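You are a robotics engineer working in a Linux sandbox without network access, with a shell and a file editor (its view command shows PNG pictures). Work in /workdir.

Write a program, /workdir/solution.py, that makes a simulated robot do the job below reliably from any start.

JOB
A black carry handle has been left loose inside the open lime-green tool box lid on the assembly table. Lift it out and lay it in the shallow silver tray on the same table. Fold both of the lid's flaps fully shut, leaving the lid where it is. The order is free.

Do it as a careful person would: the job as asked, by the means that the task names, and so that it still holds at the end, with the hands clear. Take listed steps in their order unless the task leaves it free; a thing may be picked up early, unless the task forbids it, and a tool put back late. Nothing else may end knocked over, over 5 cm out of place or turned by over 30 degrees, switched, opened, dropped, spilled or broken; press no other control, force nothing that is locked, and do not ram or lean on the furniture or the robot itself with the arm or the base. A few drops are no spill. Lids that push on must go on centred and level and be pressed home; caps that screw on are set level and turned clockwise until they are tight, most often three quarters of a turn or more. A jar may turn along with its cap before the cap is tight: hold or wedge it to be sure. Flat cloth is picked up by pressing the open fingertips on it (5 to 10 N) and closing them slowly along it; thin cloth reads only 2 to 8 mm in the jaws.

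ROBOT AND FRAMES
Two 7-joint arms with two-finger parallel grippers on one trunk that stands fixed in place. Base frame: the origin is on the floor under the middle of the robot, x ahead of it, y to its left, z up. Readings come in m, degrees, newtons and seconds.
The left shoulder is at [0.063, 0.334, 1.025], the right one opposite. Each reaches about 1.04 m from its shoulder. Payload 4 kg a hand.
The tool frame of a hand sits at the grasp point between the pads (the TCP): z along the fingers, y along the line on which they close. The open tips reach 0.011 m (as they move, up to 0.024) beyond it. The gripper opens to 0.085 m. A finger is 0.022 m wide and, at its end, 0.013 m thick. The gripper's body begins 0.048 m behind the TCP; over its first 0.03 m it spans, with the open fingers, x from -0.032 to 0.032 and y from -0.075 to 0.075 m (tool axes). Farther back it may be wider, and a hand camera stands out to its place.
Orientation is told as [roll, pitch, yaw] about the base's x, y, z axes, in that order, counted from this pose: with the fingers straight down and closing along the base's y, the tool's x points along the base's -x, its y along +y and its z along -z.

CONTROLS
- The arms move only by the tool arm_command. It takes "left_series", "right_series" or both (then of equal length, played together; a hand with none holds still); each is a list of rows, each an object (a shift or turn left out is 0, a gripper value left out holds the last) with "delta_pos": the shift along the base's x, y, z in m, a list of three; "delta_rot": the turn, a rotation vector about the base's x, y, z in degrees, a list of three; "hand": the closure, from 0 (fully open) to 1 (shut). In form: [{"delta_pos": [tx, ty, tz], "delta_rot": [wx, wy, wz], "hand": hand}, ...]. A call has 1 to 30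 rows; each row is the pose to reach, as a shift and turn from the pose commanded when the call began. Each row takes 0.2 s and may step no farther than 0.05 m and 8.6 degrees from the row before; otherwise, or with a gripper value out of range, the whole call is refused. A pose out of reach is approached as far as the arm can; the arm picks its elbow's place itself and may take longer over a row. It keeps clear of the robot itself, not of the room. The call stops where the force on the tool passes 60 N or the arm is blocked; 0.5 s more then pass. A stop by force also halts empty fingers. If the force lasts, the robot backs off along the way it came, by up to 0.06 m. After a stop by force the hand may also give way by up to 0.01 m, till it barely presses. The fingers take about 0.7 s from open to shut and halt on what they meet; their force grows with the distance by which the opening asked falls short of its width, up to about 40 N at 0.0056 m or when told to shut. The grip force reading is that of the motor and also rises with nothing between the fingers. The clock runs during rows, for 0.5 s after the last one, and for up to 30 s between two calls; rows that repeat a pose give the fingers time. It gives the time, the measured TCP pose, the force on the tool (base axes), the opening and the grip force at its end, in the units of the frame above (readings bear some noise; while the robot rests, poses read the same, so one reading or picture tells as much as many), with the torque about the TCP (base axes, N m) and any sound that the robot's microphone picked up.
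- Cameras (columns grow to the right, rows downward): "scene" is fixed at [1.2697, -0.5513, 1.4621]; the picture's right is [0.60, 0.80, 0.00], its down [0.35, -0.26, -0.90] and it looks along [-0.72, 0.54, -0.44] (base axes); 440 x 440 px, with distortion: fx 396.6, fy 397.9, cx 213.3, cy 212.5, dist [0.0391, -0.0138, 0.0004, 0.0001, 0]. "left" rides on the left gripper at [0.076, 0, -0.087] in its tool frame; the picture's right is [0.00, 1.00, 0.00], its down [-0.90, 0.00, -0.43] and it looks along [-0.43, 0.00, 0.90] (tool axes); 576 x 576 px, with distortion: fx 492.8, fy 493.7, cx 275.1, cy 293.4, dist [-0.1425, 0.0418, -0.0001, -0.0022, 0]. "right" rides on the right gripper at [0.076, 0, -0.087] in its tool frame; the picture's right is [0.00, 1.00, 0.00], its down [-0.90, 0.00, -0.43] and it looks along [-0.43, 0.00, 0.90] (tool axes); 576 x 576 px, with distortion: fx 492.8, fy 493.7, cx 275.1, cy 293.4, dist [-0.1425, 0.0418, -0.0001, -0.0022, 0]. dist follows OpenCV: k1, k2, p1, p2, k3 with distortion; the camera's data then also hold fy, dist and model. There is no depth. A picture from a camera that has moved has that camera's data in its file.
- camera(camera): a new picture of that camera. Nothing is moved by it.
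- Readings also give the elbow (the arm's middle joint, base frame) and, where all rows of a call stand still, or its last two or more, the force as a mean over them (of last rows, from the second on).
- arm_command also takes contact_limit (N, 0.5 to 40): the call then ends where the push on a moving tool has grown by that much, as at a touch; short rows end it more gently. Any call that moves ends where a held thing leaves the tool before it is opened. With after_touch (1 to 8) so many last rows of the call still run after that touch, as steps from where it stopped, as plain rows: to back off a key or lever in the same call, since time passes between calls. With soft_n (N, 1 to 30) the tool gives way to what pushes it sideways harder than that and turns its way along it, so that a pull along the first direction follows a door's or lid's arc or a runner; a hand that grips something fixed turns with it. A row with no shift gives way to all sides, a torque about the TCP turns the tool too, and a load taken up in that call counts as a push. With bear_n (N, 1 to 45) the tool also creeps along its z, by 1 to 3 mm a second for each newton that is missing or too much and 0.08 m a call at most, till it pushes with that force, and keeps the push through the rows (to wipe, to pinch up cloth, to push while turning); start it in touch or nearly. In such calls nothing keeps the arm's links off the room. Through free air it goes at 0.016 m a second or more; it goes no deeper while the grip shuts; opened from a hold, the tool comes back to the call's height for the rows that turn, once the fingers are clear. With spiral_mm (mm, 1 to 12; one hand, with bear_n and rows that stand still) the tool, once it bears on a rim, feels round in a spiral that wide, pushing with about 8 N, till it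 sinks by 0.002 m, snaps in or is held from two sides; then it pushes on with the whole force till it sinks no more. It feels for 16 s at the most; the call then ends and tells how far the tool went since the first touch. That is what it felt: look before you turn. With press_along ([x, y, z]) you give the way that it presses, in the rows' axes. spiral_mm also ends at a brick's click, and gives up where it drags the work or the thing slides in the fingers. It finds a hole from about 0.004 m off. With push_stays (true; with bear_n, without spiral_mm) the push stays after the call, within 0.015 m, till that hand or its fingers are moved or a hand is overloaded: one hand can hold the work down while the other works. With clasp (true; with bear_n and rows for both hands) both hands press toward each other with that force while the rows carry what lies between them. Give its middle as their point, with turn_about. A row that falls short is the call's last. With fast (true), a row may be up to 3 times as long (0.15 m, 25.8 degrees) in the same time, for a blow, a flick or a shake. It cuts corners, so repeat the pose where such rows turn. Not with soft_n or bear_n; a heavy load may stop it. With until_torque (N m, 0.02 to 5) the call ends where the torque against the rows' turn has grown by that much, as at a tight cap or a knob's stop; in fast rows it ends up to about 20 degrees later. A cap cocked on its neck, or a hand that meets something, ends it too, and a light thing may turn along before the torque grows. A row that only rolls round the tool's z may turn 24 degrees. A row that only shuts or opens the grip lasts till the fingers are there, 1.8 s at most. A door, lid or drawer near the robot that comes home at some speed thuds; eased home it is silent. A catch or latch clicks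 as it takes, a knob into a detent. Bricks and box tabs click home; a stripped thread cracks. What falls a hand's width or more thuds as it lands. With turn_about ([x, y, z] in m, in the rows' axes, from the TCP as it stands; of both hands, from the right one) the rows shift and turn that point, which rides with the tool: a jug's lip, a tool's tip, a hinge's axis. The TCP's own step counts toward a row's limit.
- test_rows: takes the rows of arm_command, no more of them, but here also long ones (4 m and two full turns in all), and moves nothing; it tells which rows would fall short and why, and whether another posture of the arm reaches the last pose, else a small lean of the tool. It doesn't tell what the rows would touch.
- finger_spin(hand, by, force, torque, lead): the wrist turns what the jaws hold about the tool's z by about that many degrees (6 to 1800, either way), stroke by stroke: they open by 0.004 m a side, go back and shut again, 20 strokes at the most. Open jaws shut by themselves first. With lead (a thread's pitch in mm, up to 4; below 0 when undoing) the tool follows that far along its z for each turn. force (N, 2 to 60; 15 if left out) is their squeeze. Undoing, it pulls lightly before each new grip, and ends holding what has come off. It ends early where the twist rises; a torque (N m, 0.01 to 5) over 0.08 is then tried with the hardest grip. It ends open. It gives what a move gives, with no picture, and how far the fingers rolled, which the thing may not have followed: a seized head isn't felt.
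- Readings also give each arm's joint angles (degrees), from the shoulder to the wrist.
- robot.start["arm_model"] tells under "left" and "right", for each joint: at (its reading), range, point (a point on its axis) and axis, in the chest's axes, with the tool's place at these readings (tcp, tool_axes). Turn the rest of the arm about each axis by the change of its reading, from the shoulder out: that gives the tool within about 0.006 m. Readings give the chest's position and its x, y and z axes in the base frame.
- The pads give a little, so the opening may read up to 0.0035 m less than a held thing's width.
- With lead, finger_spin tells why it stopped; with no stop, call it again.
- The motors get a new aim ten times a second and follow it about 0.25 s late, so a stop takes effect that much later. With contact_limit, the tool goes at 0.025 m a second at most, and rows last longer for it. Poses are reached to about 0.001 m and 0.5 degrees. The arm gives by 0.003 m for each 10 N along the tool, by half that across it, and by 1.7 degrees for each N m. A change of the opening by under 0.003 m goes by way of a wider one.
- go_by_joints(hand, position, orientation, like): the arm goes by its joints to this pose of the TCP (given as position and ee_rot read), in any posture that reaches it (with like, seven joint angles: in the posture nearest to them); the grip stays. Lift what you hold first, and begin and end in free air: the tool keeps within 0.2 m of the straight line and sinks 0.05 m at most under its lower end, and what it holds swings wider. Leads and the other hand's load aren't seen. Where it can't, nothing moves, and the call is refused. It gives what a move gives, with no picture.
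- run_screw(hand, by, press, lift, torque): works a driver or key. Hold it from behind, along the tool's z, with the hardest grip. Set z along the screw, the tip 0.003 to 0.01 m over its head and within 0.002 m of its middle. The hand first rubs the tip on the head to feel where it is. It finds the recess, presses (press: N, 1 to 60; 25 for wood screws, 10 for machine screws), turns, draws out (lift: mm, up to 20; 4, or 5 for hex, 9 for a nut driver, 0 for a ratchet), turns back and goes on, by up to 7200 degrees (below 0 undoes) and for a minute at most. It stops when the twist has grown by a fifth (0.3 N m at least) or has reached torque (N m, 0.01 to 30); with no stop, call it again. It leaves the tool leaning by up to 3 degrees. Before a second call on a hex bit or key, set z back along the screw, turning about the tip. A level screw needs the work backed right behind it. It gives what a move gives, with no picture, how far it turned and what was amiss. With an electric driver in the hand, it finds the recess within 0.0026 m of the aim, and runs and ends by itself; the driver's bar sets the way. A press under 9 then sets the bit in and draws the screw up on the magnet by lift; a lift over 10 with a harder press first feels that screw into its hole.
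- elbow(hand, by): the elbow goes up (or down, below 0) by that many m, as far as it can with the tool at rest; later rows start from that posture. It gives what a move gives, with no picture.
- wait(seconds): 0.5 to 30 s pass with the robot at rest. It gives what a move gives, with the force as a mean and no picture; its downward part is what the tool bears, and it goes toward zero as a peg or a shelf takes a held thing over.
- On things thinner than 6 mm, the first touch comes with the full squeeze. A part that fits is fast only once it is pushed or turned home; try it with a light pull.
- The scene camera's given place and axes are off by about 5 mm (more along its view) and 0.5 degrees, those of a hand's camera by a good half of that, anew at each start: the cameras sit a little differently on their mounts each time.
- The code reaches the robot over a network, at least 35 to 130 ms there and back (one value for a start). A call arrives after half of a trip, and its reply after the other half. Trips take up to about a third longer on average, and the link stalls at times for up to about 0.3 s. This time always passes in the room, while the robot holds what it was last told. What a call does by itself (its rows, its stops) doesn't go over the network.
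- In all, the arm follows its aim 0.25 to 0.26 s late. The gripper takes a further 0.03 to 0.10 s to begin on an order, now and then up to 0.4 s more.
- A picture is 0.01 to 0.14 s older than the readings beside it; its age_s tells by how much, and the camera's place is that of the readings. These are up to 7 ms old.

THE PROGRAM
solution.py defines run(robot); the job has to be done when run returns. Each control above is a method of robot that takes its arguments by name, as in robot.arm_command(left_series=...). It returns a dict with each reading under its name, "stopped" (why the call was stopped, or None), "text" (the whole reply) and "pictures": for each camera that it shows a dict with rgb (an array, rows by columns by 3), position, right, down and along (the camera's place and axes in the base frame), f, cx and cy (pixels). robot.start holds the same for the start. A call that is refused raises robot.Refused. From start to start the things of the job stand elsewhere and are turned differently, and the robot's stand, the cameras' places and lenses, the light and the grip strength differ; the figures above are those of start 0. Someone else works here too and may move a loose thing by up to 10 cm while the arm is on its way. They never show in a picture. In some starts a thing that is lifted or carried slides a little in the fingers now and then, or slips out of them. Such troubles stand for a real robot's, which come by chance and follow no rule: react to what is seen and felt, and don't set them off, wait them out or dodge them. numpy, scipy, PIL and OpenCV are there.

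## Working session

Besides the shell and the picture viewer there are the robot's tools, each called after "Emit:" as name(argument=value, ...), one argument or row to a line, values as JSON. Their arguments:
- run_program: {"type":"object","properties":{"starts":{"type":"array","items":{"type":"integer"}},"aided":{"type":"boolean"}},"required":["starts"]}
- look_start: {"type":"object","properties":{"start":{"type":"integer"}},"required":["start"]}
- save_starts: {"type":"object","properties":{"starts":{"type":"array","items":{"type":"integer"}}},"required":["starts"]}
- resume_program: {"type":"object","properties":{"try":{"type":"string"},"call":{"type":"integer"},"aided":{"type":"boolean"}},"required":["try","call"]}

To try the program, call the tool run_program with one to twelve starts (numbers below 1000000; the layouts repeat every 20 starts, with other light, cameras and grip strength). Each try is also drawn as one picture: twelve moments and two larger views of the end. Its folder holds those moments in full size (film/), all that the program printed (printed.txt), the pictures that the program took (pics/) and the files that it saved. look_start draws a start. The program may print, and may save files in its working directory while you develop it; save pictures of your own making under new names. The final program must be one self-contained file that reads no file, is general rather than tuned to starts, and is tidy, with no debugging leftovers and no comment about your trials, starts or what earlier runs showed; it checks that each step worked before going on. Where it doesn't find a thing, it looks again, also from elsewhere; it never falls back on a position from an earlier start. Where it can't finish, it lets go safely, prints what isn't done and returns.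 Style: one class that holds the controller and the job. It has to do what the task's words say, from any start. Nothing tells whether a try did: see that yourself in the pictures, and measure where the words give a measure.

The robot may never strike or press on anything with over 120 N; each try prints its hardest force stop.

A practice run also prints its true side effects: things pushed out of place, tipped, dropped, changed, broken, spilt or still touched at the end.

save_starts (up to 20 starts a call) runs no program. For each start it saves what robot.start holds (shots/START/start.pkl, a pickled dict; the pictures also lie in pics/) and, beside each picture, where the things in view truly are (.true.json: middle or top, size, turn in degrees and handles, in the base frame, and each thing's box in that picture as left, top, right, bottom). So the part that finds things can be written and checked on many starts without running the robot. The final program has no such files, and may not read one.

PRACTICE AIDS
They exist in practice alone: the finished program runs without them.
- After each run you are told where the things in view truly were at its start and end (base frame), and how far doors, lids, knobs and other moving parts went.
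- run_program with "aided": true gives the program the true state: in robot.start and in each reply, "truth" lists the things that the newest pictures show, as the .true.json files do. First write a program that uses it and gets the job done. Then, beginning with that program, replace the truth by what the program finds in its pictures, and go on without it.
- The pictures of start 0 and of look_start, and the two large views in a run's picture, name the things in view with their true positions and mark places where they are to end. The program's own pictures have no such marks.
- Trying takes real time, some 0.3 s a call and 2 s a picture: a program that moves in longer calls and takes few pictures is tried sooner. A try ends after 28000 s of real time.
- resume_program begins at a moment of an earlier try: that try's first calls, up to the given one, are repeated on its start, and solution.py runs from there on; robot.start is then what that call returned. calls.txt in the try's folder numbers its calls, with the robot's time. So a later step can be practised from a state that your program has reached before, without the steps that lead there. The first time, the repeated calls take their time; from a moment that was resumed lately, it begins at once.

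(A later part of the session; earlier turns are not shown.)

```bash
cd /workdir; sed -n 330,720p dev/job.py
```

```text
    for part in parts:
        hull = start + cv2.convexHull(np.float32(flat[start:start + len(part)]), returnPoints=False)[:, 0]
        start += len(part)
        for a, b in zip(hull, np.roll(hull, -1)):
            run = flat[b] - flat[a]
            count = min(round(np.hypot(*run) / 4), 150)
            share = (np.arange(count)[:, None] + 0.5) / max(count, 1)
            weights.append(pick[a] * (1 - share) + pick[b] * share)
            normals += [(run[1], -run[0])] * count
    weights, normals = np.vstack(weights), unit(np.reshape(normals, (-1, 2)))
    probes = project(view, weights @ vertices)[:, None] + normals[:, None] * np.array([[-3], [2.5]])
    keep = (sample(silhouette(view, parts), probes)[:, 1] < 0.5) & (sample(view['free'], probes).min(axis=1) > 0.5)
    if screens is not None:
        keep[keep] = ~hidden(view['camera'][:3, 3], weights[keep] @ vertices, screens)
    return weights[keep], normals[keep]


def edge_offsets(image, pixels, normals, reach):
    """How far along each normal the image falls off most steeply, and by how much."""
    offsets = np.arange(-reach - 2, reach + 3)
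    profile = sample(image, pixels[:, None] + normals[:, None] * offsets[:, None])
    drop = profile[:, :-2] - profile[:, 2:]
    best = 1 + np.argmax((drop * np.exp(-0.5 * (offsets[1:-1] / reach) ** 2))[:, 1:-1], axis=1)
    before, peak, after = (drop[np.arange(len(best)), best + k] for k in (-1, 0, 1))
    fraction = np.clip(0.5 * (after - before) / np.maximum(2 * peak - before - after, 1e-6), -1, 1)
    return offsets[best + 1] + fraction, peak


def fit_outline(views, feature, shape, guess, spread, reaches, screens=None):
    """Fits shape(values) to the edges of a feature image; gives the values and the share of the outline on edges."""
    guess, spread = np.array(guess, float), np.array(spread, float)
    values = guess.copy()
    for reach in reaches:
        parts = shape(values)
        variants = [np.vstack(parts)] + [np.vstack(shape(values + step)) for step in np.diag(spread / 1000)]
        rows = []
        for view in views:
            weights, normals = outline(view, parts, screens)
            pixels, *nudged = (project(view, weights @ vertices) for vertices in variants)
            slopes = [1000 * ((moved - pixels) * normals).sum(axis=1) for moved in nudged]
            rows.append(np.transpose([*edge_offsets(view[feature], pixels, normals, reach), *slopes]))
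        rows = np.vstack(rows)
        if len(rows) < 25:
            return guess, 0.0
        miss, strength, slope = rows[:, 0], np.clip(rows[:, 1] / 0.2 - 0.5, 0, 1), rows[:, 2:]
        step = np.zeros(len(values))
        for _ in range(4):
            weight = strength / (1 + (4 * (miss - slope @ step) / reach) ** 2) / (2 + reach)
            step = np.linalg.solve(slope.T * weight @ slope + np.eye(len(values)),
                                   slope.T @ (weight * miss) + (guess - values) / spread)
        values += step * spread
    on_edge = np.minimum(2 * strength, 1) * np.exp(-(1.5 * miss / reach) ** 2)
    leverage = (slope @ np.linalg.inv(slope.T @ slope + 10 * np.eye(len(values))) * slope).sum(axis=1)
    return values, np.average(on_edge, weights=leverage + 0.5 * leverage.mean())


def scan(view, image, height, strips, score, step, yaws):
    """Slides and turns a pattern of strips (x, y, length, width) over a level plane; gives (score, pose), best first.

    score gets each strip's mean of the image, which is NaN where the strip is mostly out of sight.
    """
    middle, count = on_plane(view, (IMAGE_SIZE / 2,) * 2, height), int(0.4 / step)
    square = np.float32([(0, 0), (2, 0), (2, 2), (0, 2)]) * count
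    layers, found = np.dstack([image * view['free'], view['free']]), []
    for yaw in yaws:
        plane = frame(middle, turn(Z, yaw))
        pixels = project(view, placed(plane, np.c_[(square - count) * step, np.zeros(4)]))
        top = cv2.warpPerspective(layers, cv2.getPerspectiveTransform(np.float32(pixels), square), (2 * count,) * 2)
        sums = {size: cv2.blur(top, tuple(int(s / step) | 1 for s in size)) for size in {strip[2:] for strip in strips}}
        means = {size: np.where(s[..., 1] > 0.5, s[..., 0] / (s[..., 1] + 1e-6), np.nan) for size, s in sums.items()}
        shifted = [np.roll(means[length, width], (-round(y / step), -round(x / step)), (0, 1))
                   for x, y, length, width in strips]
        scores = np.nan_to_num(score(np.array(shifted)), nan=-1)
        for _ in range(3):
            _, value, _, peak = cv2.minMaxLoc(scores)
            found.append((value, plane @ frame(np.r_[(np.array(peak) - count) * step, 0])))
            cv2.circle(scores, peak, int(0.05 / step), -1, -1)
    return sorted(found, key=lambda item: -item[0])


class ToolBoxJob:
    """The controller of both arms, and the job that it does with them."""

    def __init__(self, robot):
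        self.robot = robot
        self.state = dict(robot.start)
        self.mounts = {hand: np.linalg.inv(self.tool(hand)) @ self.stated_camera(robot.start['pictures'][hand])
                       for hand in PARKING}
        self.station = self.lid = self.tray = None
        self.flaps = {1: 90.0, -1: 90.0}
        self.lid_is_empty = False
        self.held = {hand: None for hand in PARKING}
        self.cramped = set()
        self.failed_grasps = []
        self.doubted = None
        self.ways_to_shift = [self.tow, self.drag]
        self.undone = {'handle': 'the handle is not in the tray',
                       1: 'the left flap is not shut', -1: 'the right flap is not shut'}

    # The job

    def run(self):
        self.attempt(self.get_ready, self.find_station, self.find_tray, self.move_handle)
        if self.lid_is_empty:
            self.attempt(self.shut_flaps)
        self.attempt(self.withdraw)
        print('Not done: ' + ', '.join(self.undone.values()) + '.' if self.undone else 'Done.')

    def attempt(self, *steps):
        """Takes the steps in turn, up to the first one that fails."""
        try:
            for step in steps:
                step()
        except (RuntimeError, self.robot.Refused) as trouble:
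            print(f'Stopped: {trouble}.')

    def get_ready(self):
        """Brings both arms into an elbow-up posture and calibrates their cameras on the open fingers."""
        rise = [{'delta_pos': [0, 0, height], 'hand': 0} for height in (0.025, 0.05)]
        self.call('arm_command', left_series=rise, right_series=rise)
        for hand in PARKING:
            self.take_posture(hand)
            self.calibrate(hand, [self.robot.start['pictures'][hand], self.shoot(hand)])

    def move_handle(self):
        """Finds, picks and lays down the handle until it is seen to lie in the tray."""
        handle, expected = None, placed(self.lid, [HANDLE_SEARCH[0] + (0.97,)])[0]
        for attempt in range(20):
            if attempt and self.nearer_hand(expected) == 'right':
                self.find_lid()
            elif attempt:
                self.find_tray()
            before, handle = handle, self.find_handle(expected)
            expected = handle[:3, 3]
            self.lid_is_empty = abs(placed(np.linalg.inv(self.lid), [expected])[0, 1]) > HINGE_Y
            if self.in_tray(handle):
                del self.undone['handle']
                return
            if same_place(before, handle):
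                self.ways_to_shift.reverse()
            plan = self.plan_transfer(handle)
            grip_cost = plan['grip_cost'] if plan else np.inf
            if grip_cost > 10 and self.shift_clear(handle, grip_cost):
                continue
            if plan:
                if self.pick(plan, 0.007 + 0.002 * len(self.failed_grasps)):
                    self.lid_is_empty = True
                    expected = self.deliver(plan)
            elif max(self.flaps.values()) > 45 and self.lid_is_empty:
                self.shut_flaps()  # That makes room for the hand beside the lid.
            else:
                raise RuntimeError('there is no room to grip the handle')
        raise RuntimeError('the handle could not be brought to the tray')

    def shift_clear(self, handle, grip_cost):
        """Shifts the handle to where it can be gripped better; tells whether there was a way to try."""
        hands = sorted(PARKING, key=lambda hand: hand != self.nearer_hand(handle[:3, 3]))
        shifts, costs = self.better_places(hands[0], handle, grip_cost)
        return len(shifts) > 0 and any(way(hand, handle, shifts, costs) for hand in hands for way in self.ways_to_shift)

    def tow(self, hand, handle, shifts, costs):
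        """Grips the handle however it can and draws it along just off the floor."""
        plan = self.plan_tow(hand, handle, shifts, costs)
        if plan and self.pick(plan, 0.02):
            raised = frame(0.006 * Z) @ self.tool(hand)
            if self.slide(hand, raised, guard=7):
                self.slide(hand, frame(plan['shift']) @ raised, guard=7)
            self.set_down(hand, 0.05)
        return plan is not None

    def drag(self, hand, handle, shifts, costs):
        """Sets the shut fingertips on the handle and walks it sideways under them."""
        path = self.plan_drag(hand, handle, shifts, costs)
        if path is None:
            return False
        self.take_turn(hand)
        self.set_opening(hand, 0)
        if not self.travel(hand, path[0] @ frame(-0.03 * Z)):
            return False
        if self.confirm_handle(hand, handle) is not None:
            self.slide(hand, frame(0.004 * Z) @ path[0], guard=2.5, step=0.004)
            if not self.slide(hand, frame(-0.007 * Z) @ path[0], guard=2.5, step=0.002):
                path[:, 2, 3] += self.tool(hand)[2, 3] - path[0, 2, 3]
                strokes = tool_at(line_through([coordinates(pose) for pose in path], 0.005)[0])
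                self.follow(hand, [path[0]] * 3 + list(strokes), guard=12, bear_n=5, press_along=[0, 0, -1])
            self.slide(hand, frame(0.005 * Z) @ self.tool(hand) @ frame(-0.025 * Z), guard=10)
        return True

    def pick(self, plan, tolerance):
        """Grips the handle as planned, provided that it is still there and feels as wide as it should."""
        hand, back = plan['hand'], frame(-STANDOFF * Z)
        self.take_turn(hand)
        self.set_opening(hand, plan['opening'])
        if not self.travel(hand, plan['grasp'] @ back):
            self.failed_grasps.append(plan['grasp'])
            return False
        handle = self.confirm_handle(hand, plan['handle'])
        if handle is None:
            return False
        grasp = handle @ np.linalg.inv(plan['handle']) @ plan['grasp']
        self.slide(hand, grasp @ back)
        self.slide(hand, grasp, guard=5)
        short = (grasp[:3, 3] - self.tool(hand)[:3, 3]) @ grasp[:3, 2]
        handle = self.confirm_handle(hand, handle)
        if handle is not None:
            if short < 0.004 and abs(self.set_opening(hand, 0) - plan['width']) < tolerance:
                self.held[hand] = np.linalg.inv(self.tool(hand)) @ handle
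            if self.holding(hand):
                return True
            self.failed_grasps.append(grasp)
            self.set_opening(hand, plan['opening'])
        self.slide(hand, self.tool(hand) @ back, guard=10)
        return False

    def deliver(self, plan):
        """Carries the gripped handle to the tray or to the handover place; tells where it should now be."""
        hand = plan['hand']
        origin, hold, above = self.tool(hand), self.held[hand], self.hover(hand, plan['place'])
        self.ease_out(hand)
        if self.holding(hand) and plan['to_tray']:
            self.come_down_in_the_open(hand, above)
        if self.holding(hand) and not self.travel(hand, above) and self.holding(hand):
            self.failed_grasps.append(origin)
            self.travel(hand, self.hover(hand, origin))
        self.set_down(hand, 0.06)
        where = (self.tool(hand) @ hold)[:3, 3]
        return np.r_[where[:2], self.floor_under(where) + 0.02]

    def ease_out(self, hand):
        """Raises the gripped handle a little, turning and shifting it away from whatever it could catch on."""
        tool, hold, shifts = self.tool(hand), self.held[hand], np.arange(-0.012, 0.013, 0.004)
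        middle = (tool @ hold)[:3, 3]
        x, y, yaws = grid(shifts, shifts, range(-24, 25, 4))
        stages = [frame(middle + share * np.c_[x, y, 0 * x] + rise * Z, turn(Z, share * yaws)) @ frame(-middle) @ tool
                  for share, rise in ((0.5, 0.006), (1, 0.012), (1, 0.03), (1, 0.05))]
        costs = sum((1 - self.clearance(poses, self.opening(hand), 0.012, hold) / 0.012) ** 2 for poses in stages)
        self.slide(hand, stages[1][np.argmin(costs + 8 * np.hypot(x, y) + np.abs(yaws) / 120)], guard=7)

    def come_down_in_the_open(self, hand, goal):
        """Crosses to the tray's side of the near press, keeping the handle high only over the open table."""
        hold = self.held[hand]
        origin, target = ((np.linalg.inv(self.station) @ pose @ hold)[:3, 3] for pose in (self.tool(hand), goal))
        if origin[1] > PRESS_LINES[0] and origin[2] < 0.95:
            return
        spots = np.transpose(grid(np.arange(-0.3, 0.11, 0.025), np.arange(0.66, 0.83, 0.02), TRAY_FLOOR + 0.06))
        stops = frame((spots - target) @ self.station[:3, :3].T) @ goal
        high = origin + np.linspace(0, 1.6, 33).clip(0, 1)[:, None, None] * (spots - origin)
        hazards = [(np.linalg.norm((high - target)[..., :2], axis=-1), 1), (high[..., 0] - TABLE_EDGE, 2)]
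        hazards += [(high[..., 1] - line, 0.4) for line in PRESS_LINES]
        costs = sum(weight * np.exp(-(distance / 0.11) ** 2).sum(axis=0) for distance, weight in hazards)
        costs += 8 * np.linalg.norm(spots - target, axis=1)
        costs += tightness(self.clearance(stops, self.opening(hand), 0.03, hold), 0.03)
        costs += strain_cost(hand, stops) + strain_cost(hand, frame(0.1 * Z) @ stops)
        if np.isfinite(costs.min()):
            self.travel(hand, stops[np.argmin(costs)])

    def hover(self, hand, place):
        """The pose a little above a place at which the held handle has the most room."""
        poses = frame(np.outer((0.045, 0.03, 0.024, 0.019), Z)) @ place
        return poses[np.argmax(self.clearance(poses, self.opening(hand), 0.012, self.held[hand]))]

    def set_down(self, hand, depth):
        """Lowers the handle, if it is still held, until it touches, lets it go and draws the fingers off it."""
        if not self.holding(hand):
            return
        self.slide(hand, frame(-depth * Z) @ self.tool(hand), guard=2.5)
        self.held[hand] = None
        self.set_opening(hand, self.opening(hand) + 0.016)
        self.slide(hand, self.tool(hand) @ frame(-0.035 * Z), guard=8)

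    def shut_flaps(self):
        for side in (1, -1):
            for _ in range(3):
                self.find_lid()
                if self.flaps[side] > 45:
                    self.fold_flap(side)
                if self.flap_is_shut(side):
                    self.undone.pop(side, None)
                    break

    def fold_flap(self, side):
        """Takes the flap's tab loosely between the fingers and eases it down on the inner one."""
        hand, start = 'right', self.flaps[side]
        entry, back = self.flap_pose(side, start, 0.04, 0.018), frame(-0.04 * Z)
        self.set_opening(hand, 0.04)
        if not self.travel(hand, entry @ back):
            return
        if not self.slide(hand, entry, guard=5):
            self.slide(hand, entry @ back, guard=10)
            return
        angles = np.r_[start, np.arange(start, 15, -3), np.linspace(15, 5.5, 14)]
        openings = np.interp(angles, [35, 55, 90], [0.05, 0.022, 0.02])
        gaps = np.interp(angles, [60, 90], [0, 0.008])
        self.follow(hand, [self.flap_pose(side, *step) for step in zip(angles, openings, gaps)], 8, openings)
        self.flaps[side] = 0.0
        self.slide(hand, frame(-side * 0.011 * self.lid[:3, 1] - 0.001 * Z) @ self.tool(hand), guard=8, step=0.0004)
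        self.slide(hand, self.tool(hand) @ frame(-0.03 * Z), guard=8)

    def flap_pose(self, side, angle, opening, gap):
        """The tool pose with the tab between the fingers, at a gap from the inner one."""
        leaning = turn(X, side * np.interp(angle, [15, 90], [33, 0]))
        axes = leaning @ turn(Y, np.interp(angle, [10, 90], [-12, -22])) @ CAMERA_OUTWARD
        tab = placed(flap_frame(side, angle), [TAB_RADIUS * Y])[0]
        overlap = np.interp(angle, [40, 90], [0.014, 0.016])
        tips = tab + leaning @ (side * (opening / 2 - gap) * Y - overlap * Z)
        return self.lid @ frame(tips - fingertip(opening) * axes[:, 2], axes)

    def flap_is_shut(self, side):
        """Feels for the flap's free edge with the shut fingertips."""
        hand = 'right'
        tips = self.lid @ tool_at((-0.03, side * 0.052, SHUT_FLAP_TOP, 0, -10, 0))
        touching = frame(0.0019 * Z) @ tips @ frame(-fingertip(0) * Z)
        self.set_opening(hand, 0)
        if not self.travel(hand, frame(0.03 * Z) @ touching):
            return False
        touched = not self.slide(hand, frame(-0.008 * Z) @ touching, guard=3, step=0.002)
        height = self.tool(hand)[2, 3] - touching[2, 3]
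        self.slide(hand, frame(0.03 * Z) @ touching)
        return touched and height < 0.003

    def withdraw(self):
        """Lays down what a hand still holds and parks both hands."""
        for hand in PARKING:
            self.set_down(hand, 0.35)
            if self.lid is not None and self.travel(hand, tool_at(PARKING[hand])):
                self.set_opening(hand, FULL_OPEN)

    # Finding things

    @staticmethod
    def stated_camera(shot):
        return frame(shot['position'], np.transpose([shot['right'], shot['down'], shot['along']]))

    @staticmethod
    def undistorted(shot, camera):
        """A view: feature images for an ideal lens, the pixels that show the scene, and the camera's pose."""
        lens = np.array([[shot['f'], 0, shot['cx']], [0, shot.get('fy', shot['f']), shot['cy']], [0, 0, 1]])
        ideal = np.array([[FOCAL, 0, IMAGE_SIZE / 2], [0, FOCAL, IMAGE_SIZE / 2], [0, 0, 1]])
        u, v = cv2.initUndistortRectifyMap(lens, np.array(shot.get('dist', np.zeros(5)), float), None, ideal,
                                           (IMAGE_SIZE, IMAGE_SIZE), cv2.CV_32FC1)
        rgb = cv2.remap(shot['rgb'], u, v, cv2.INTER_LINEAR, borderMode=cv2.BORDER_REPLICATE).astype(np.float32)
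        rows, columns = shot['rgb'].shape[:2]
        lime = 1.6 * np.maximum(rgb[..., 1] - rgb[..., 2], 0) / (rgb[..., 1] + 40)
        dark = -np.log(rgb.max(axis=2) + 15) - 0.8 * lime
        return {'camera': camera, 'free': np.float32((u > 1) & (u < columns - 2) & (v > 1) & (v < rows - 2)),
                'dark': cv2.morphologyEx(dark, cv2.MORPH_OPEN, cv2.getStructuringElement(cv2.MORPH_ELLIPSE, (7, 7))),
                'lines': np.minimum(cv2.morphologyEx(dark, cv2.MORPH_TOPHAT, np.ones((11, 11), np.uint8)), 0.5),
                'lime': cv2.morphologyEx(np.minimum(lime, 0.6), cv2.MORPH_OPEN, np.ones((13, 13), np.uint8)),
                'red': np.log(rgb[..., 0] + 15)}

    def shoot(self, hand):
        return self.call('camera', camera=hand)['pictures'][hand]

    def calibrate(self, hand, shots):
        """Corrects the camera's place on the hand by where the open pads appear."""
        mount = self.mounts[hand]
        views = [self.undistorted(shot, np.eye(4)) for shot in shots]
        for view in views:
            view['free'] = np.zeros_like(view['free'])
            view['free'][:560, 105:535] = 1

        def seen_from_camera(values):
            return frame(values[:3], turn(values[3:])) @ np.linalg.inv(mount)

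        fits = [fit_outline(views, 'dark', lambda values: [placed(seen_from_camera(values), pad) for pad in PADS],
                            (0, 0, depth, 0, 0, 0), [0.004] * 3 + [0.3] * 3, (24, 16, 10, 6, 4, 3))
                for depth in (-0.004, 0, 0.004)]
        values, quality = max(fits, key=lambda result: result[1])
        if quality > 0.4:
            self.mounts[hand] = np.linalg.inv(seen_from_camera(values))

    def picture(self, hand):
        """A view of the hand's camera, with the fingers masked out."""
        shot, tool = self.shoot(hand), self.tool(hand)
        view = self.undistorted(shot, tool @ self.mounts[hand])
        half = self.opening(hand) / 2
        links = [(-0.02, 0.02, half, half + 0.03, -0.05, -0.022), (-0.02, 0.02, 0.04, 0.075, -0.07, -0.035)]
        boxes = list(gripper_boxes(2 * half)[:6]) + mirrored(links)
        parts = [placed(tool, corners(box + np.tile([-0.002, 0.002], 3))) for box in boxes]
        view['free'] *= 1 - silhouette(view, parts)
        return view

    def look_at(self, hand, target, distance, slant=np.zeros(3)):
        """A view of a point from above, slanting either way along a level vector; None if there is no room."""
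        self.take_turn(hand)
        ranges, pitches, rolls = grid(distance + np.arange(-0.08, 0.13, 0.04), range(-42, 32, 6), range(-36, 37, 6))
        sights = turn(X, rolls) @ turn(Y, pitches) @ LOOKING_DOWN
        eyes = target - ranges[:, None] * sights[:, :, 2]
        tools = frame(eyes, sights) @ np.linalg.inv(self.mounts[hand])
        costs = np.abs(ranges - distance) / 0.04
        costs += sum(3 * hidden(eyes, target + 0.02 * way, self.obstacles()) for way in (X, -X, Y, -Y, 0 * Z))
```

```bash
cd /workdir; sed -n 720,1040p dev/job.py
```

```text
        costs += sum(3 * hidden(eyes, target + 0.02 * way, self.obstacles()) for way in (X, -X, Y, -Y, 0 * Z))
        costs += np.minimum(*(angle_between(sights[:, :, 2], way * slant - Z) for way in (-1, 1))) / 6
        costs[strain(hand, tools) > -0.02] = np.inf

        def extra_cost(chosen):
            return 3 * tightness(self.clearance(tools[chosen], FULL_OPEN, 0.04) - 0.01, 0.03)

        best, _ = cheapest(costs, extra_cost, 50)
        if best is None or not self.travel(hand, tools[best]):
            return None
        self.set_opening(hand, FULL_OPEN)
        return self.picture(hand)

    def find_station(self):
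        """Looks for the lid from high up, and anchors the model of the station to it."""
        for shift in (0, 0.15, -0.15):
            self.slide('right', frame(shift * Y) @ tool_at(PARKING['right']), step=0.04)
            self.station = self.lid = self.guess_lid(self.picture('right'))
            if self.lid is not None:
                self.find_lid()
                self.station = self.lid
                return
        raise RuntimeError('the lid is not to be seen')

    def find_lid(self):
        """Measures the lid's pose and the angles of its flaps."""
        for distance in (0.38, 0.44, 0.34):
            targets = placed(self.lid, [(0.06, 0, HINGE_Z), (-0.13, 0, HINGE_Z)])
            views = [view for view in (self.look_at('right', target, distance) for target in targets) if view]
            values, quality = self.fit_lid(views) if views else (None, 0)
            if quality > 0.4:
                self.lid = frame((values[0], values[1], 0), turn(Z, values[2]))
                self.flaps = {1: values[3], -1: values[4]}
                return
        raise RuntimeError('the lid could not be measured')

    def fit_lid(self, views):
        """The lid's x, y, yaw and flap angles by its outline, y refined by the dividers in sight; and the quality."""
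        fits = [fit_outline(views, 'lime', lid_parts, (*self.lid[:2, 3], heading(self.lid), *angles),
                            (0.02, 0.02, 3, *(8 if angle else 0.1 for angle in angles)), (30, 20, 14, 10, 6, 4, 3))
                for angles in itertools.product((0, 90), repeat=2)]
        expected = list(self.flaps.values())
        values, quality = max(fits, key=lambda fit: fit[1] - 0.001 * np.abs(fit[0][3:] - expected).sum())
        dividers = np.array([DIVIDER_Y, -DIVIDER_Y])[values[3:] > 45]
        if not len(dividers):
            return values, quality
        shifts = np.arange(-0.008, 0.0081, 0.0005)
        flank, shift, divider, along = grid((0, -0.0035, 0.0035), shifts, dividers, np.arange(-0.17, 0.171, 0.005))
        level = frame((values[0], values[1], DIVIDER_TOP), turn(Z, values[2]))
        points = placed(level, np.c_[along, divider + shift + flank, 0 * along]).reshape(3 * len(shifts), -1, 3)
        reds = np.concatenate([sample(view['red'], project(view, points)) for view in views], axis=1)
        top, *flanks = reds.reshape(3, len(shifts), -1)
        values[1] += shifts[np.argmax((top - np.maximum(*flanks)).clip(-0.3, 0.3).mean(axis=1))]
        spread = (0.02, 0.00002, 3, *np.where(values[3:] > 45, 8, 0.1))
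        return fit_outline(views, 'lime', lid_parts, values, spread, (6, 4, 3))

    @staticmethod
    def guess_lid(view):
        """The pose at which the open lid best covers the largest lime patch, or None."""
        mask = np.uint8((view['lime'] > 0.5) * view['free'])
        patches = cv2.findContours(mask, cv2.RETR_EXTERNAL, cv2.CHAIN_APPROX_SIMPLE)[0]
        patch = max(patches, key=cv2.contourArea, default=None)
        if patch is None or cv2.contourArea(patch) < 15000:
            return None
        lime = cv2.fillConvexPoly(np.zeros_like(view['free']), cv2.convexHull(patch), 1)
        middle = on_plane(view, np.argwhere(lime).mean(axis=0)[::-1], HINGE_Z)

        def mismatch(values):
            return (np.abs(silhouette(view, lid_parts((*values, 90, 90))) - lime) * view['free']).sum()

        shifts = np.transpose(grid(np.arange(-0.2, 0.21, 0.025), np.arange(-0.1, 0.11, 0.025), 0))
        simplex = min(np.r_[middle[:2], 0] + shifts, key=mismatch) + np.vstack([np.zeros(3), np.diag([0.02, 0.02, 5])])
        options = {'initial_simplex': simplex, 'maxfev': 150}
        x, y, yaw = minimize(mismatch, simplex[0], method='Nelder-Mead', options=options).x
        return frame((x, y, 0), turn(Z, yaw))

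    def find_tray(self):
        spots = list(placed(self.station, [spot + (TABLE_TOP,) for spot in TRAY_SEARCH]))
        if not any(self.track_tray(spot) for spot in ([] if self.tray is None else [self.tray[:3, 3]]) + spots):
            raise RuntimeError('the tray is not to be seen')

    def track_tray(self, target):
        """Looks at a point, and then at the tray, until a view finds the tray where the one before did."""
        distance = 0.5 if self.tray is None else 0.4
        known = self.tray
        for _ in range(3):
            view = self.look_at('left', target, distance)
            tray = view and self.spot_tray(view)
            if tray is None:
                return False
            if known is not None and np.linalg.norm(tray[:3, 3] - known[:3, 3]) < 0.012:
                self.tray = tray
                return True
            known, target, distance = tray, tray[:3, 3], distance - 0.04
        return False

    def spot_tray(self, view):
        """The tray's pose by the thin dark line of its rim, or None."""
        length, width = TRAY_HALF
        strips = [(x * length, y * width, 0.065, 0.004) for x in (-0.62, 0, 0.62) for y in (-1, 1)]
        strips += [(x * length, y * width, 0.004, 0.045) for x in (-1, 1) for y in (-0.45, 0.45)]

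        def score(means):
            return np.sqrt(np.nan_to_num(means, nan=0.04).clip(0)).mean(axis=0) ** 2

        _, rough = scan(view, view['lines'], TRAY_RIM - 0.004, strips, score, 0.003, range(0, 180, 3))[0]
        yaws = heading(rough) + np.arange(-3, 4)
        value, tray = scan(view, view['lines'], TRAY_RIM - 0.004, strips, score, 0.0015, yaws)[0]
        return frame((*tray[:2, 3], TRAY_FLOOR), tray[:3, :3]) if value > 0.15 else None

    def find_handle(self, expected):
        """The handle's pose from two views, looking first where it is expected and then all over the station."""
        spots = placed(self.station, [spot + (1.1,) for spot in HANDLE_SEARCH])
        spots[:, 2] = [self.floor_under(spot) + 0.02 for spot in spots]
        for target in [expected, expected] + sorted(spots, key=lambda spot: np.linalg.norm(spot - expected)):
            first = self.look_at(self.nearer_hand(target), target, 0.32)
            for guess in self.spot_handle(first) if first else []:
                middle, across = guess[:3, 3], unit(np.cross(Z, guess[:3, 0]))
                second = self.look_at(self.nearer_hand(middle), middle, 0.28, 0.55 * across)
                if second is None:
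                    continue
                handle, quality = self.fit_any_way_up([first, second], guess @ frame(BAR_MIDDLE))
                if quality > 0.5 and self.ends_on_edges([first, second], handle) > 0.3:
                    return handle
        raise RuntimeError('the handle is not to be seen')

    def spot_handle(self, view):
        """The likeliest poses of the handle in one view: dark bars of its size whose outline fits."""
        strips = [(x, 0, 0.05, 0.008) for x in (-0.05, 0, 0.05)] + [(0, y, 0.09, 0.008) for y in (-0.025, 0.025)]
        strips += [(x, 0, 0.016, 0.016) for x in (-0.108, 0.108)]

        def score(means):
            bar = np.fmin.reduce(means[:3]) + 0 * means[1]
            contrasts = np.nan_to_num(bar - means[3:], nan=0.3).clip(-1, 1)
            return contrasts[:2].min(axis=0) + 0.5 * contrasts.sum(axis=0) + 0 * bar

        found = [item for height in (0.885, 0.98, 1.05)
                 for item in scan(view, view['dark'], height, strips, score, 0.003, range(0, 180, 6))]
        bars = []
        for value, bar in sorted(found, key=lambda item: -item[0]):
            pixel = project(view, bar[:3, 3])
            new = all(np.linalg.norm(pixel - project(view, other[:3, 3])) > 60 for other in bars)
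            if value > 0.7 and len(bars) < 4 and new:
                if -0.01 < bar[2, 3] - self.floor_under(bar[:3, 3] + 0.08 * Z) < 0.07:
                    bars.append(bar)
        fits = sorted((self.fit_any_way_up([view], bar) for bar in bars), key=lambda result: -result[1])
        return [handle for handle, quality in fits[:2] if quality > 0.4]

    def fit_handle(self, views, guess, spread, reaches):
        def pose(values):
            return frame(guess[:3, 3] + values[:3], turn(values[3:]) @ guess[:3, :3])

        def shape(values):
            moved = pose(values)
            return [placed(moved, part) for part in HANDLE_PARTS]

        values, quality = fit_outline(views, 'dark', shape, np.zeros(6), spread, reaches, self.obstacles(0))
        return pose(values), quality

    def fit_any_way_up(self, views, bar):
        """The best fit of the handle round a guess of its bar; lying flat counts as likelier than leaning."""
        def rated(guess, flat):
            spread = (0.02, 0.02, 0.0002, 0.3, 0.3, 15) if flat else (0.02, 0.02, 0.03, 20, 20, 15)
            handle, quality = self.fit_handle(views, guess, spread, (24, 16, 10, 6, 4, 3))
            if not flat:
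                afloat = least_gap(solids(handle[None], HANDLE_BOXES), self.obstacles(0), 0.05)[0]
                quality *= 0.55 + 0.15 * len(views) * np.exp(-(afloat * len(views) / 0.02) ** 2)
            return handle, quality * self.share_in_sight(views, handle) ** 0.5, flat

        floor = frame(self.floor_under(bar[:3, 3]) * Z, turn(Z, heading(bar)))
        fits = [rated(bar @ frame(axes=turn(X, roll)) @ frame(-BAR_MIDDLE), False)
                for roll in range(0, 360, 90 // len(views))]
        for roll in range(0, 360, 90):
            lying = resting(floor, roll)
            middle = placed(lying, [BAR_MIDDLE])[0]
            seen = on_plane(views[0], project(views[0], bar[:3, 3]), middle[2])
            fits.append(rated(frame(seen - middle) @ lying, True))
        best, _, flat = max(fits, key=lambda fit: fit[1])
        fits += [rated(best @ frame(shift * X), flat) for shift in (-0.018, 0.018)]
        return max(fits, key=lambda fit: fit[1])[:2]

    def share_in_sight(self, views, handle):
        points = placed(handle, BAR_MIDDLE + np.outer(np.linspace(-0.08, 0.08, 9), X))
        return np.mean([sample(view['free'], project(view, points[None]))
                        * ~hidden(view['camera'][:3, 3], points, self.obstacles(0)) for view in views])

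    def ends_on_edges(self, views, handle):
        """How much of the outline of the handle's ends lies on edges; a mere dark strip has no such ends."""
        parts, on_edge, facing = [placed(handle, part) for part in HANDLE_PARTS], [], []
        for view in views:
            weights, normals = outline(view, parts, self.obstacles(0))
            pixels, moved = (project(view, weights @ np.vstack(parts) + shift * handle[:3, 0]) for shift in (0, 0.001))
            miss, strength = edge_offsets(view['dark'], pixels, normals, 3)
            on_edge.extend(np.clip(strength / 0.1 - 1, 0, 1) * np.exp(-(miss / 2) ** 2))
            facing.extend(((moved - pixels) * normals).sum(axis=1) ** 2 + 1e-9)
        return np.average(on_edge, weights=facing)

    def confirm_handle(self, hand, handle):
        """The handle's pose in a new close view, or None if it seems to have moved, unless that was just disproved."""
        if same_place(self.doubted, handle):
            return handle
        spread = (0.003, 0.003, 0.0003, 0.2, 0.2, 1.5)
        seen, quality = self.fit_handle([self.picture(hand)], handle, spread, (24, 16, 12, 8, 8))
        moved = np.linalg.norm(placed(seen, HANDLE_POINTS) - placed(handle, HANDLE_POINTS), axis=1).max()
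        if quality > 0.4 and moved < 0.005:
            return seen
        self.doubted = handle
        return None

    def in_tray(self, handle):
        points = placed(np.linalg.inv(self.tray) @ handle, HANDLE_POINTS)
        within, level = (np.abs(points[:, :2]) < TRAY_HALF).all(), abs(handle[2, 0]) < 0.04
        return within and level and abs(points[:, 2].min()) < 0.006

    # Planning

    def obstacles(self, play=LID_PLAY):
        """Everything that stands still, as solids; the station is widened by the lid's play in its nest."""
        station = np.array(STATION_BOXES + mirrored(STATION_BOXES_EITHER_SIDE)) + (-play, play, 0, 0, 0, 0)
        groups = [solids(self.station, station), solids(self.lid, LID_BOXES + mirrored(LID_BOXES_EITHER_SIDE))]
        groups += [solids(self.lid @ flap_frame(side, angle), FLAP_BOXES) for side, angle in self.flaps.items()]
        if self.tray is not None:
            (x, y), rim = TRAY_HALF, TRAY_RIM - TRAY_FLOOR
            walls = [(-x - 0.002, 0.003 - x, -y, y, 0, rim), (x - 0.003, x + 0.002, -y, y, 0, rim)]
            walls += mirrored([(-x, x, y - 0.003, y + 0.002, 0, rim)])
            groups.append(solids(self.tray, [(-x, x, -y, y, -0.004, 0)] + walls))
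        return joined(groups)

    def floor_under(self, point):
        """The height of the highest surface straight below a point."""
        poses, halves = self.obstacles(0)
        local = placed(np.linalg.inv(poses), [point])[:, 0]
        below = (np.abs(local[:, :2]) < halves[:, :2]).all(axis=1) & (local[:, 2] > halves[:, 2])
        return np.max((poses[:, 2, 3] + halves[:, 2])[below & (poses[:, 2, 2] > 0.99)], initial=0)

    def clearance(self, tools, openings, far, hold=None):
        groups = [solids(tools, gripper_boxes(openings))]
        if hold is not None:
            groups.append(solids(tools @ hold, HANDLE_BOXES))
        return least_gap(joined(groups), self.obstacles(), far)

    def nearer_hand(self, point):
        return 'left' if placed(np.linalg.inv(self.station), [point])[0, 1] > 0.19 else 'right'

    def plan_transfer(self, handle):
        """The best grasp and place: the tray if a hand reaches both, or else the handover place."""
        plans, handover = [], placed(self.station, [HANDOVER_SPOTS[0] + (TABLE_TOP,)])[0]
        handover_cost = 15 if np.linalg.norm(handle[:3, 3] - handover) > 0.05 else 45
        for hand in PARKING:
            grasps, costs, openings, widths = self.plan_grasps(hand, handle)
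            for to_tray in (True, False) if hand == 'left' else (False,):
                best, place, cost = self.plan_place(hand, np.linalg.inv(grasps) @ handle, costs, widths, to_tray)
                if best is not None:
                    plans.append({'hand': hand, 'handle': handle, 'grasp': grasps[best], 'opening': openings[best],
                                  'width': widths[best], 'grip_cost': costs[best], 'place': place, 'to_tray': to_tray,
                                  'cost': cost + handover_cost * (not to_tray)})
        return min(plans, key=lambda plan: plan['cost'], default=None)

    def plan_grasps(self, hand, handle, sites=GRIP_SITES, pitches=(-30, -18, -8, 0, 8, 18, 30)):
        """For each way of approach the best grasp that has room: poses, costs, openings and expected widths."""
        options = [self.site_grasps(handle, pitches, *site) for site in sites]
        grasps, costs, openings, widths = (np.concatenate(column) for column in zip(*options))
        for pose in (grasps, grasps @ frame(-STANDOFF * Z), frame(0.07 * Z) @ grasps):
            costs += strain_cost(hand, pose)
        for failed in self.failed_grasps:
            apart = np.linalg.norm(grasps[..., :3, 3] - failed[:3, 3], axis=-1) / 0.008
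            costs += 4 * np.exp(-apart ** 2 - (angle_between(grasps[..., :3, 2], failed[:3, 2]) / 10) ** 2)
        for pose, opening in ((grasps, openings), (grasps, widths), (grasps @ frame(-0.03 * Z), openings)):
            live = np.isfinite(costs)
            costs[live] += tightness(self.clearance(pose[live], opening[live], 0.008), 0.008) / 2
        legs = handle @ frame(axes=turn(Z, [0, 180])) @ frame(LEG_MIDDLE, turn(Y, -LEG_SLANT))
        itself = joined([solids(handle, [BAR_BOX])] + [solids(leg, [LEG_BOX]) for leg in legs])
        live = np.isfinite(costs)
        costs[live] += tightness(least_gap(solids(grasps[live], gripper_boxes(openings[live])), itself, 0.001), 0.001)
        ways = np.nonzero(np.isfinite(costs).any(axis=1))[0]
        best = ways, costs[ways].argmin(axis=1)
        return grasps[best], costs[best], openings[best], widths[best]

    @staticmethod
    def site_grasps(handle, pitches, middle, section, cost, needs_back):
        """Grasps across one site of the handle, a row for each way of approach and a column for each depth and gap."""
        middle, sides = placed(handle, [middle])[0], np.array(section) @ handle[:3, :3].T
        lengthwise, section = unit(np.cross(*sides)), np.linalg.norm(sides, axis=1)
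        usable = abs(lengthwise[2]) < 0.75 and (handle[2, 2] < -0.5 or not needs_back)
        approaches = grid(range(-48, 49, 4) if usable else [], pitches, (-1, 1))
        rolls, pitches, ways = (column[:, None] for column in approaches)
        overlaps, choice = grid(GRIP_DEPTHS, range(5))
        gaps = np.array([(0.012, 0.012), (0.006, 0.006), (0.003, 0.006), (0.006, 0.003), (0.003, 0.003)])[choice]
        down = unit(lengthwise * lengthwise[2] - Z)
        level = np.transpose([lengthwise, np.cross(down, lengthwise), down])
        square = level @ turn(Z, 90 - 90 * ways) @ turn(X, rolls)
        across, deep = np.abs(square[..., 1] @ sides.T), np.abs(square[..., 2] @ sides.T)
        facing = (across / section).argmax(axis=-1)[..., None]
        skew = np.degrees(np.arccos(np.clip((across / section).max(axis=-1), 0, 1)))
        widths = 2 * across.sum(axis=-1) - 0.002 * np.sin(np.radians(2 * skew))
        openings = widths + gaps.sum(axis=1)
        beyond = overlaps + (np.take_along_axis(deep, facing, -1) - np.take_along_axis(deep, 1 - facing, -1))[..., 0]
        along = (beyond - 0.008 * np.abs(np.sin(np.radians(pitches)))) / np.cos(np.radians(pitches)) - fingertip(widths)
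        shift = (gaps[:, 0] - gaps[:, 1])[:, None] / 2 * Y + along[..., None] * Z
        grasps = frame(middle, square @ turn(Y, pitches)) @ frame(shift)
        costs = np.where(needs_back & (overlaps > 0.02), np.inf, cost + np.interp(overlaps, GRIP_DEPTHS, DEPTH_COSTS))
        bearable_skew = 25 if abs(lengthwise @ handle[:3, 0]) > 0.9 else 7  # A skew grip on a leg swings the bar.
        costs = costs + (0.003 / gaps).sum(axis=1) ** 2 / 2 + (skew / bearable_skew) ** 2 + (pitches / 20) ** 2
        return grasps, costs, openings, np.broadcast_to(widths, costs.shape)

    def plan_place(self, hand, holds, hold_costs, widths, to_tray):
        """The best hold (by index), the tool pose that lays the handle down with it, and their cost."""
        if to_tray:
            spots = self.tray @ frame(np.outer((0, -0.016, 0.016, -0.029, 0.029), Y))
            spot_costs = np.array([0, 2, 2, 6, 6])
        else:
            spots = self.station @ frame([spot + (TABLE_TOP,) for spot in HANDOVER_SPOTS])
            spot_costs = 30 * np.linalg.norm(spots[:, :3, 3] - spots[0, :3, 3], axis=1)
        tilts = (0, -8, 8) if to_tray else (0,)
        spot, yaws, rolls, pitches = grid(range(len(spots)), (0, 180), range(-180, 180, 5), tilts)
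        rests = resting(spots[spot] @ frame(axes=turn(Z, yaws)), rolls, pitches)
        rest_costs = spot_costs[spot] + np.minimum((((rolls + 45) % 90 - 45) / 8) ** 2, 8) + (pitches / 3) ** 2
        releases = np.linalg.inv(holds)
        hold, rest = np.nonzero(releases[:, :3, 2] @ rests[:, 2, :3].T < -0.55)
        tools = rests[rest] @ releases[hold]
```

```bash
cd /workdir; sed -n 1040,1315p dev/job.py
```

```text
        def extra_cost(chosen):
            places, opening = tools[chosen], widths[hold[chosen]] + 0.016
            poses = (frame(0.014 * Z) @ places, frame(0.034 * Z) @ places, places @ frame(-0.035 * Z))
            gaps = np.min([self.clearance(pose, opening, 0.02) for pose in poses], axis=0)
            return (tightness(self.clearance(places, opening, 0.006), 0.006) + tightness(gaps - 0.003, 0.017)
                    + np.max([strain_cost(hand, pose) for pose in poses[1:]], axis=0))

        best, cost = cheapest(hold_costs[hold] + rest_costs[rest] + strain_cost(hand, tools), extra_cost, 500)
        return (None, None, cost) if best is None else (hold[best], tools[best], cost)

    def better_places(self, hand, handle, grip_cost):
        """The open, level shifts of the handle that make it clearly easier to grip, and the cost of each place."""
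        along, leans, pitches = grid((-0.05, 0, 0.05), range(-45, 46, 3), (-15, 0, 15))
        rays = 0.3 * (turn(X, leans) @ turn(Y, pitches))[:, :, 2]

        def place_cost(pose):
            points = placed(pose, BAR_MIDDLE + np.outer(along, X))
            covered = hidden(points + rays, points, self.obstacles(0)).mean()
            return self.plan_grasps(hand, pose, GRIP_SITES[:1], (-18, 0))[1].min(initial=30) + 60 * covered

        shifts, middle = SHIFTS @ turn(Z, heading(handle)).T, handle[:3, 3]
        shifts = shifts[[abs(self.floor_under(middle + shift) - self.floor_under(middle)) < 0.035 for shift in shifts]]
        for share in (0.25, 0.5, 0.75, 1):
            moved = solids(frame(share * shifts + 0.01 * Z) @ handle, HANDLE_BOXES)
            shifts = shifts[least_gap(moved, self.obstacles(0), 0.0) > -0.002]
        costs = np.array([place_cost(frame(shift) @ handle) + 15 * np.linalg.norm(shift) for shift in shifts])
        better = costs < min(grip_cost, place_cost(handle)) - 2.5
        return shifts[better], costs[better]

    def plan_tow(self, hand, handle, shifts, shift_costs):
        """The best grasp and shift for drawing the handle along, or None."""
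        grasps, costs, openings, widths = self.plan_grasps(hand, handle)
        grasp, shift = grid(np.arange(len(grasps)), np.arange(len(shifts)))

        def extra_cost(chosen):
            poses = [frame(share * shifts[shift[chosen]] + 0.006 * Z) @ grasps[grasp[chosen]]
                     for share in (0.25, 0.5, 0.75, 1)]
            poses.append(poses[-1] @ frame(-0.035 * Z))
            gaps = np.min([self.clearance(pose, widths[grasp[chosen]] + 0.004, 0.008) for pose in poses], axis=0)
            return tightness(gaps, 0.008) + strain_cost(hand, poses[-1])

        best, _ = cheapest(costs[grasp] + shift_costs[shift], extra_cost, 500)
        if best is None:
            return None
        return {'hand': hand, 'handle': handle, 'grasp': grasps[grasp[best]], 'shift': shifts[shift[best]],
                'opening': openings[grasp[best]], 'width': widths[grasp[best]]}

    def plan_drag(self, hand, handle, shifts, shift_costs):
        """Tool poses that draw the handle along, or None. They zigzag along the bar; a straight pull would tip it."""
        spots = np.array([spot for spot, low, high in DRAG_SITES if low <= np.clip(handle[2, 2], -1, 1) <= high])
        sites, insets, sides, yaws, leans, pitches = grid(range(len(spots)), (-0.4, 0, 0.3, 0.6, 0.85), (0, 180),
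                                                          range(0, 360, 90), range(0, 56, 5), range(-36, 37, 9))
        half_height, half_width = np.abs(handle[2, 1:3]) @ [(0.0132, 0.0075), (0.0075, 0.0132)]
        level = turn(Z, heading(handle) + sides)
        contacts = placed(handle, spots[sites]) + half_height * Z - half_width * insets[:, None] * level[:, :, 1]
        axes = level @ turn(X, leans) @ turn(Y, pitches) @ turn(Z, yaws) @ CAMERA_OUTWARD
        down = -axes[:, 2]
        lowest = np.clip(down / 0.3, -1, 1) * (0.006, 0.009, fingertip(0) - 0.005) + 0.005 * down
        tools = frame(contacts, axes) @ frame(-lowest)
        costs = 50 * np.abs(spots[sites, 0]) + 3 * insets + (leans + np.abs(pitches)) / 10 + strain_cost(hand, tools)
        eyes = (tools @ frame(-0.03 * Z) @ self.mounts[hand])[:, :3, 3]
        costs += 2 * hidden(eyes, placed(handle, spots[sites]), self.obstacles(0))
        live = np.isfinite(costs)
        costs[live] += tightness(self.clearance(tools[live], 0.0, 0.005), 0.005)
        options = grid(np.argsort(costs)[:200], range(len(shifts)), (-0.02, 0.02, 0), (0, 0.15, 0.3))

        def walk(share, swing, touch, shift, stroke, righting):
            """The tool poses after a share of the way, as the hand rights itself, and the handle's poses."""
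            moves = frame(share * shifts[shift] + swing * stroke[:, None] * unit(handle[:3, 0] * (1, 1, 0)))
            righted = frame(contacts[touch], turn(level[touch, :, 0], -share * righting * leans[touch]))
            return moves @ righted @ frame(-contacts[touch]) @ tools[touch], moves @ handle

        def extra_cost(chosen):
            totals = np.zeros(len(chosen))
            for share, swing in ((0.1, 1), (0.4, 0), (0.7, 1), (1, 1), (1, 0)):
                poses, handles = walk(share, swing, *(option[chosen] for option in options))
                room = least_gap(solids(frame(0.01 * Z) @ handles, HANDLE_BOXES), self.obstacles(0), 0.002) + 0.003
                totals += tightness(np.minimum(self.clearance(poses, 0.0, 0.005), room), 0.005) / 3
            return totals + strain_cost(hand, poses @ frame(-0.03 * Z))

        touch, shift, stroke, righting = options
        best, _ = cheapest(costs[touch] + shift_costs[shift] + 40 * (stroke == 0) + 3 * righting, extra_cost, 500)
        if best is None:
            return None
        count = 2 * int(np.linalg.norm(shifts[shift[best]]) / 0.005 + 1)
        choice = [option[[best]] for option in options]
        return np.array([walk(step / count, step % 2, *choice)[0][0] for step in range(count + 1)])

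    def plan_route(self, hand, goal):
        """Tool coordinates along a way to the goal, or None. Failing a plain way, it goes by the parking place."""
        start, parking = self.tool(hand), tool_at(PARKING[hand])
        route = self.plain_route(hand, start, goal)
        if route is None:
            out, back = (self.plain_route(hand, end, parking) or self.way_out(hand, end) for end in (start, goal))
            if not (out and back):
                return None
            turnings = ((out[:index], self.plain_route(hand, tool_at(out[index]), goal))
                        for index in range(1, len(out) - 1))
            route = next((before + onward for before, onward in turnings if onward), out + back[::-1])
        return line_through(route, 0.01)[0]

    def way_out(self, hand, pose):
        """The corners of a way from a hemmed-in pose to the parking place, or None, found by a tree of random moves."""
        opening, hold, root = self.opening(hand), self.held[hand], coordinates(pose)
        first_gap, most_strain = self.clearance(pose[None], opening, 0.01, hold)[0], max(strain(hand, pose), 0) + 0.03
        scale, random = np.repeat([1, 250], 3), np.random.default_rng(0)

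        def free(points):
            """Whether tool coordinates have room, the more the farther they are from the start."""
            wanted = np.minimum(first_gap - 0.002 + 0.15 * np.linalg.norm((points - root) / scale, axis=1), 0.008)
            tools = tool_at(points)
            return (self.clearance(tools, opening, 0.01, hold) > wanted) & (strain(hand, tools) < most_strain)

        def in_sight(start, end):
            return free(line_through([start, end], 0.005)[0]).all()

        paths = [[root]]
        for _ in range(120):
            tips = np.array([path[-1] for path in paths])
            crowding = np.exp(-cdist(tips / scale, tips / scale, 'sqeuclidean') / 0.04 ** 2).sum(axis=1)
            odds = np.exp(40 * (tips[:, 2] - root[2])) / crowding ** 2
            parents = random.choice(len(paths), 24, p=odds / odds.sum())
            moves = scale * unit(random.normal(size=(24, 1, 6)) ** 3) * np.arange(0, 0.07, 0.005)[:, None]
            points = tips[parents, None] + moves
            steps = free(points.reshape(-1, 6)).reshape(24, -1).cumprod(axis=1).sum(axis=1) - 1
            paths += [paths[parent] + [line[step]] for parent, line, step in zip(parents, points, steps) if step > 1]
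            rest = max(paths[-24:], key=lambda path: path[-1][2]) + [PARKING[hand]]
            if in_sight(*rest[-2:]):
                route = [rest.pop(0)]
                while rest:
                    skip = next((k for k in range(len(rest) - 1, 0, -1) if in_sight(route[-1], rest[k])), 0)
                    route, rest = route + [rest[skip]], rest[skip + 1:]
                return route
        return None

    def plain_route(self, hand, *ends):
        """The corners of a short and roomy way between two poses, or None: straight, or else up, over and down."""
        opening, hold, ends = self.opening(hand), self.held[hand], np.array(ends)
        wanted = 0.03 if hold is None else 0.04
        end_gaps = self.clearance(ends, opening, wanted, hold)
        least = min(end_gaps.min() - 0.003, 0.004)
        most_strain = max(strain(hand, ends).max(), 0) + 0.03

        @functools.cache
        def leg_cost(start, end):
            if start == end:
                return 0
            tools = tool_at(line_through([start, end], 0.01)[0])
            if strain(hand, tools).max() > most_strain:
                return np.inf
            gaps = self.clearance(tools, opening, wanted, hold)
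            return 0.06 * ((1 - gaps[1:] / wanted) ** 2).sum() if gaps.min() > least else np.inf

        def length_cost(route):
            """With a load, a stretch counts the more the higher it is and the nearer to the table's edge."""
            points, length = line_through(route, 0.04)
            x, _, z = placed(np.linalg.inv(self.station), points[:, :3]).T
            hazards = (z - TABLE_TOP) * (5 + 40 * np.exp(-((x - TABLE_EDGE) / 0.2) ** 2))
            return length if hold is None else length * (0.3 + hazards.mean())

        def cruise_cost(chosen):
            route, total = routes[chosen[0]], 0
            for index in (1, 3, 2):
                total += leg_cost(*route[index:index + 2]) if np.isfinite(total) else 0
            return np.array([total])

        def climbs(pose, gap, height, back, pitch):
            point = coordinates(pose)
            rise = max(height - point[2], 0)
            for way in (np.r_[Z, 0, 0, 0], np.r_[pose[:3, 2] / pose[2, 2], 0, 0, 0]):
                top = point + way * rise - (back, 0, 0, 0, max(point[4] - pitch, 0), 0)
                yield [tuple(point), tuple(point + way * min(rise, 0.06 if gap < 0.006 else 0.015)), tuple(top)]

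        routes = [[tuple(coordinates(pose)) for pose in ends for _ in range(3)]]
        heights = np.arange(0.92, 1.3, 0.04 if hold is None else 0.02)
        for cruise in itertools.product(heights, (0, 0.06, 0.12), (90, -22)):
            ups, downs = (climbs(*end, *cruise) for end in zip(ends, end_gaps))
            routes += [up + down[::-1] for up, down in itertools.product(ups, downs)]
        costs = [length_cost(route) + leg_cost(*route[:2]) + leg_cost(*route[4:]) for route in routes]
        best, _ = cheapest(np.array(costs), cruise_cost, 1)
        return None if best is None else routes[best]

    # Moving

    def call(self, control, **arguments):
        reply = getattr(self.robot, control)(**arguments)
        self.state.update(reply)
        return reply

    def tool(self, hand):
        turned = Rotation.from_euler('xyz', self.state[f'{hand}_ee_rot'], degrees=True).as_matrix()
        return frame(self.state[f'{hand}_position'], turned @ FINGERS_DOWN)

    def opening(self, hand):
        return float(np.clip(self.state[f'{hand}_grip_width'], 0, FULL_OPEN))

    def holding(self, hand):
        if self.opening(hand) < 0.008:
            self.held[hand] = None
        return self.held[hand] is not None

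    def set_opening(self, hand, width):
        if abs(width - self.opening(hand)) > 0.001:
            self.call('arm_command', **{f'{hand}_series': [{'hand': float(np.clip(1 - width / FULL_OPEN, 0, 1))}]})
        return self.opening(hand)

    def take_posture(self, hand):
        """Parks the arm by its joints, with the elbow up."""
        parking = tool_at(PARKING[hand])
        turned = Rotation.from_matrix(parking[:3, :3] @ FINGERS_DOWN).as_euler('xyz', degrees=True)
        try:
            self.call('go_by_joints', hand=hand, position=parking[:3, 3].tolist(), orientation=turned.tolist(),
                      like=ELBOW_UP)
        except self.robot.Refused:
            self.slide(hand, parking, step=0.03)
        self.cramped.discard(hand)

    def take_turn(self, hand):
        """Parks the other hand, so that this one has the room to itself."""
        for other, parking in PARKING.items():
            if other != hand and np.linalg.norm(self.tool(other)[:3, 3] - parking[:3]) > 0.02:
                self.travel(other, tool_at(parking))

    def follow(self, hand, poses, guard=None, openings=None, **options):
        """Runs through the poses, ending at a touch of guard newtons; tells whether it got to the last one."""
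        if guard:
            options['contact_limit'] = guard
        for start in range(0, len(poses), 30):
            now, rows = self.tool(hand), []
            for index, pose in enumerate(poses[start:start + 30], start):
                turned = Rotation.from_matrix(pose[:3, :3] @ now[:3, :3].T).as_rotvec(degrees=True)
                rows.append({'delta_pos': (pose[:3, 3] - now[:3, 3]).tolist(), 'delta_rot': turned.tolist()})
                if openings is not None:
                    rows[-1]['hand'] = float(1 - openings[index] / FULL_OPEN)
            if self.call('arm_command', **{f'{hand}_series': rows}, **options)['stopped']:
                return False
            miss = np.linalg.inv(self.tool(hand)) @ pose
            if np.linalg.norm(miss[:3, 3]) > 0.008 or Rotation.from_matrix(miss[:3, :3]).magnitude() > np.radians(4):
                self.cramped.add(hand)
                return False
        return True

    def slide(self, hand, goal, guard=None, step=0.008):
        """Goes straight to a pose."""
        line, _ = line_through([coordinates(self.tool(hand)), coordinates(goal)], step)
        return self.follow(hand, tool_at(line[1:]), guard)

    def travel(self, hand, goal):
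        """Goes to a pose and tells whether it arrived. An arm that has fallen short first gets a fresh posture."""
        for _ in range(2):
            if hand in self.cramped and self.go_round(hand, tool_at(PARKING[hand])):
                self.take_posture(hand)
            arrived = self.go_round(hand, goal)
            if arrived or hand not in self.cramped:
                break
        return arrived

    def go_round(self, hand, goal):
        """Goes round the obstacles to a pose, slowly and by feel where it is narrow; tells whether it arrived."""
        route = self.plan_route(hand, goal)
        if route is None:
            return False
        poses, loaded = tool_at(route), self.held[hand] is not None
        gaps = self.clearance(poses, self.opening(hand), 0.04, self.held[hand])
        narrow = np.convolve(gaps < 0.012, np.ones(5), 'full')[2:-2] > 0
        for is_narrow, stretch in itertools.groupby(range(1, len(poses)), key=lambda index: narrow[index]):
            stretch = list(stretch)
            stride = 1 if is_narrow else 2 if gaps[stretch].min() < 0.02 else 3
            if not self.follow(hand, poses[stretch[::-stride][::-1]], 7 if is_narrow else None):
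                return False
        return self.holding(hand) == loaded


def run(robot):
    ToolBoxJob(robot).run()
```

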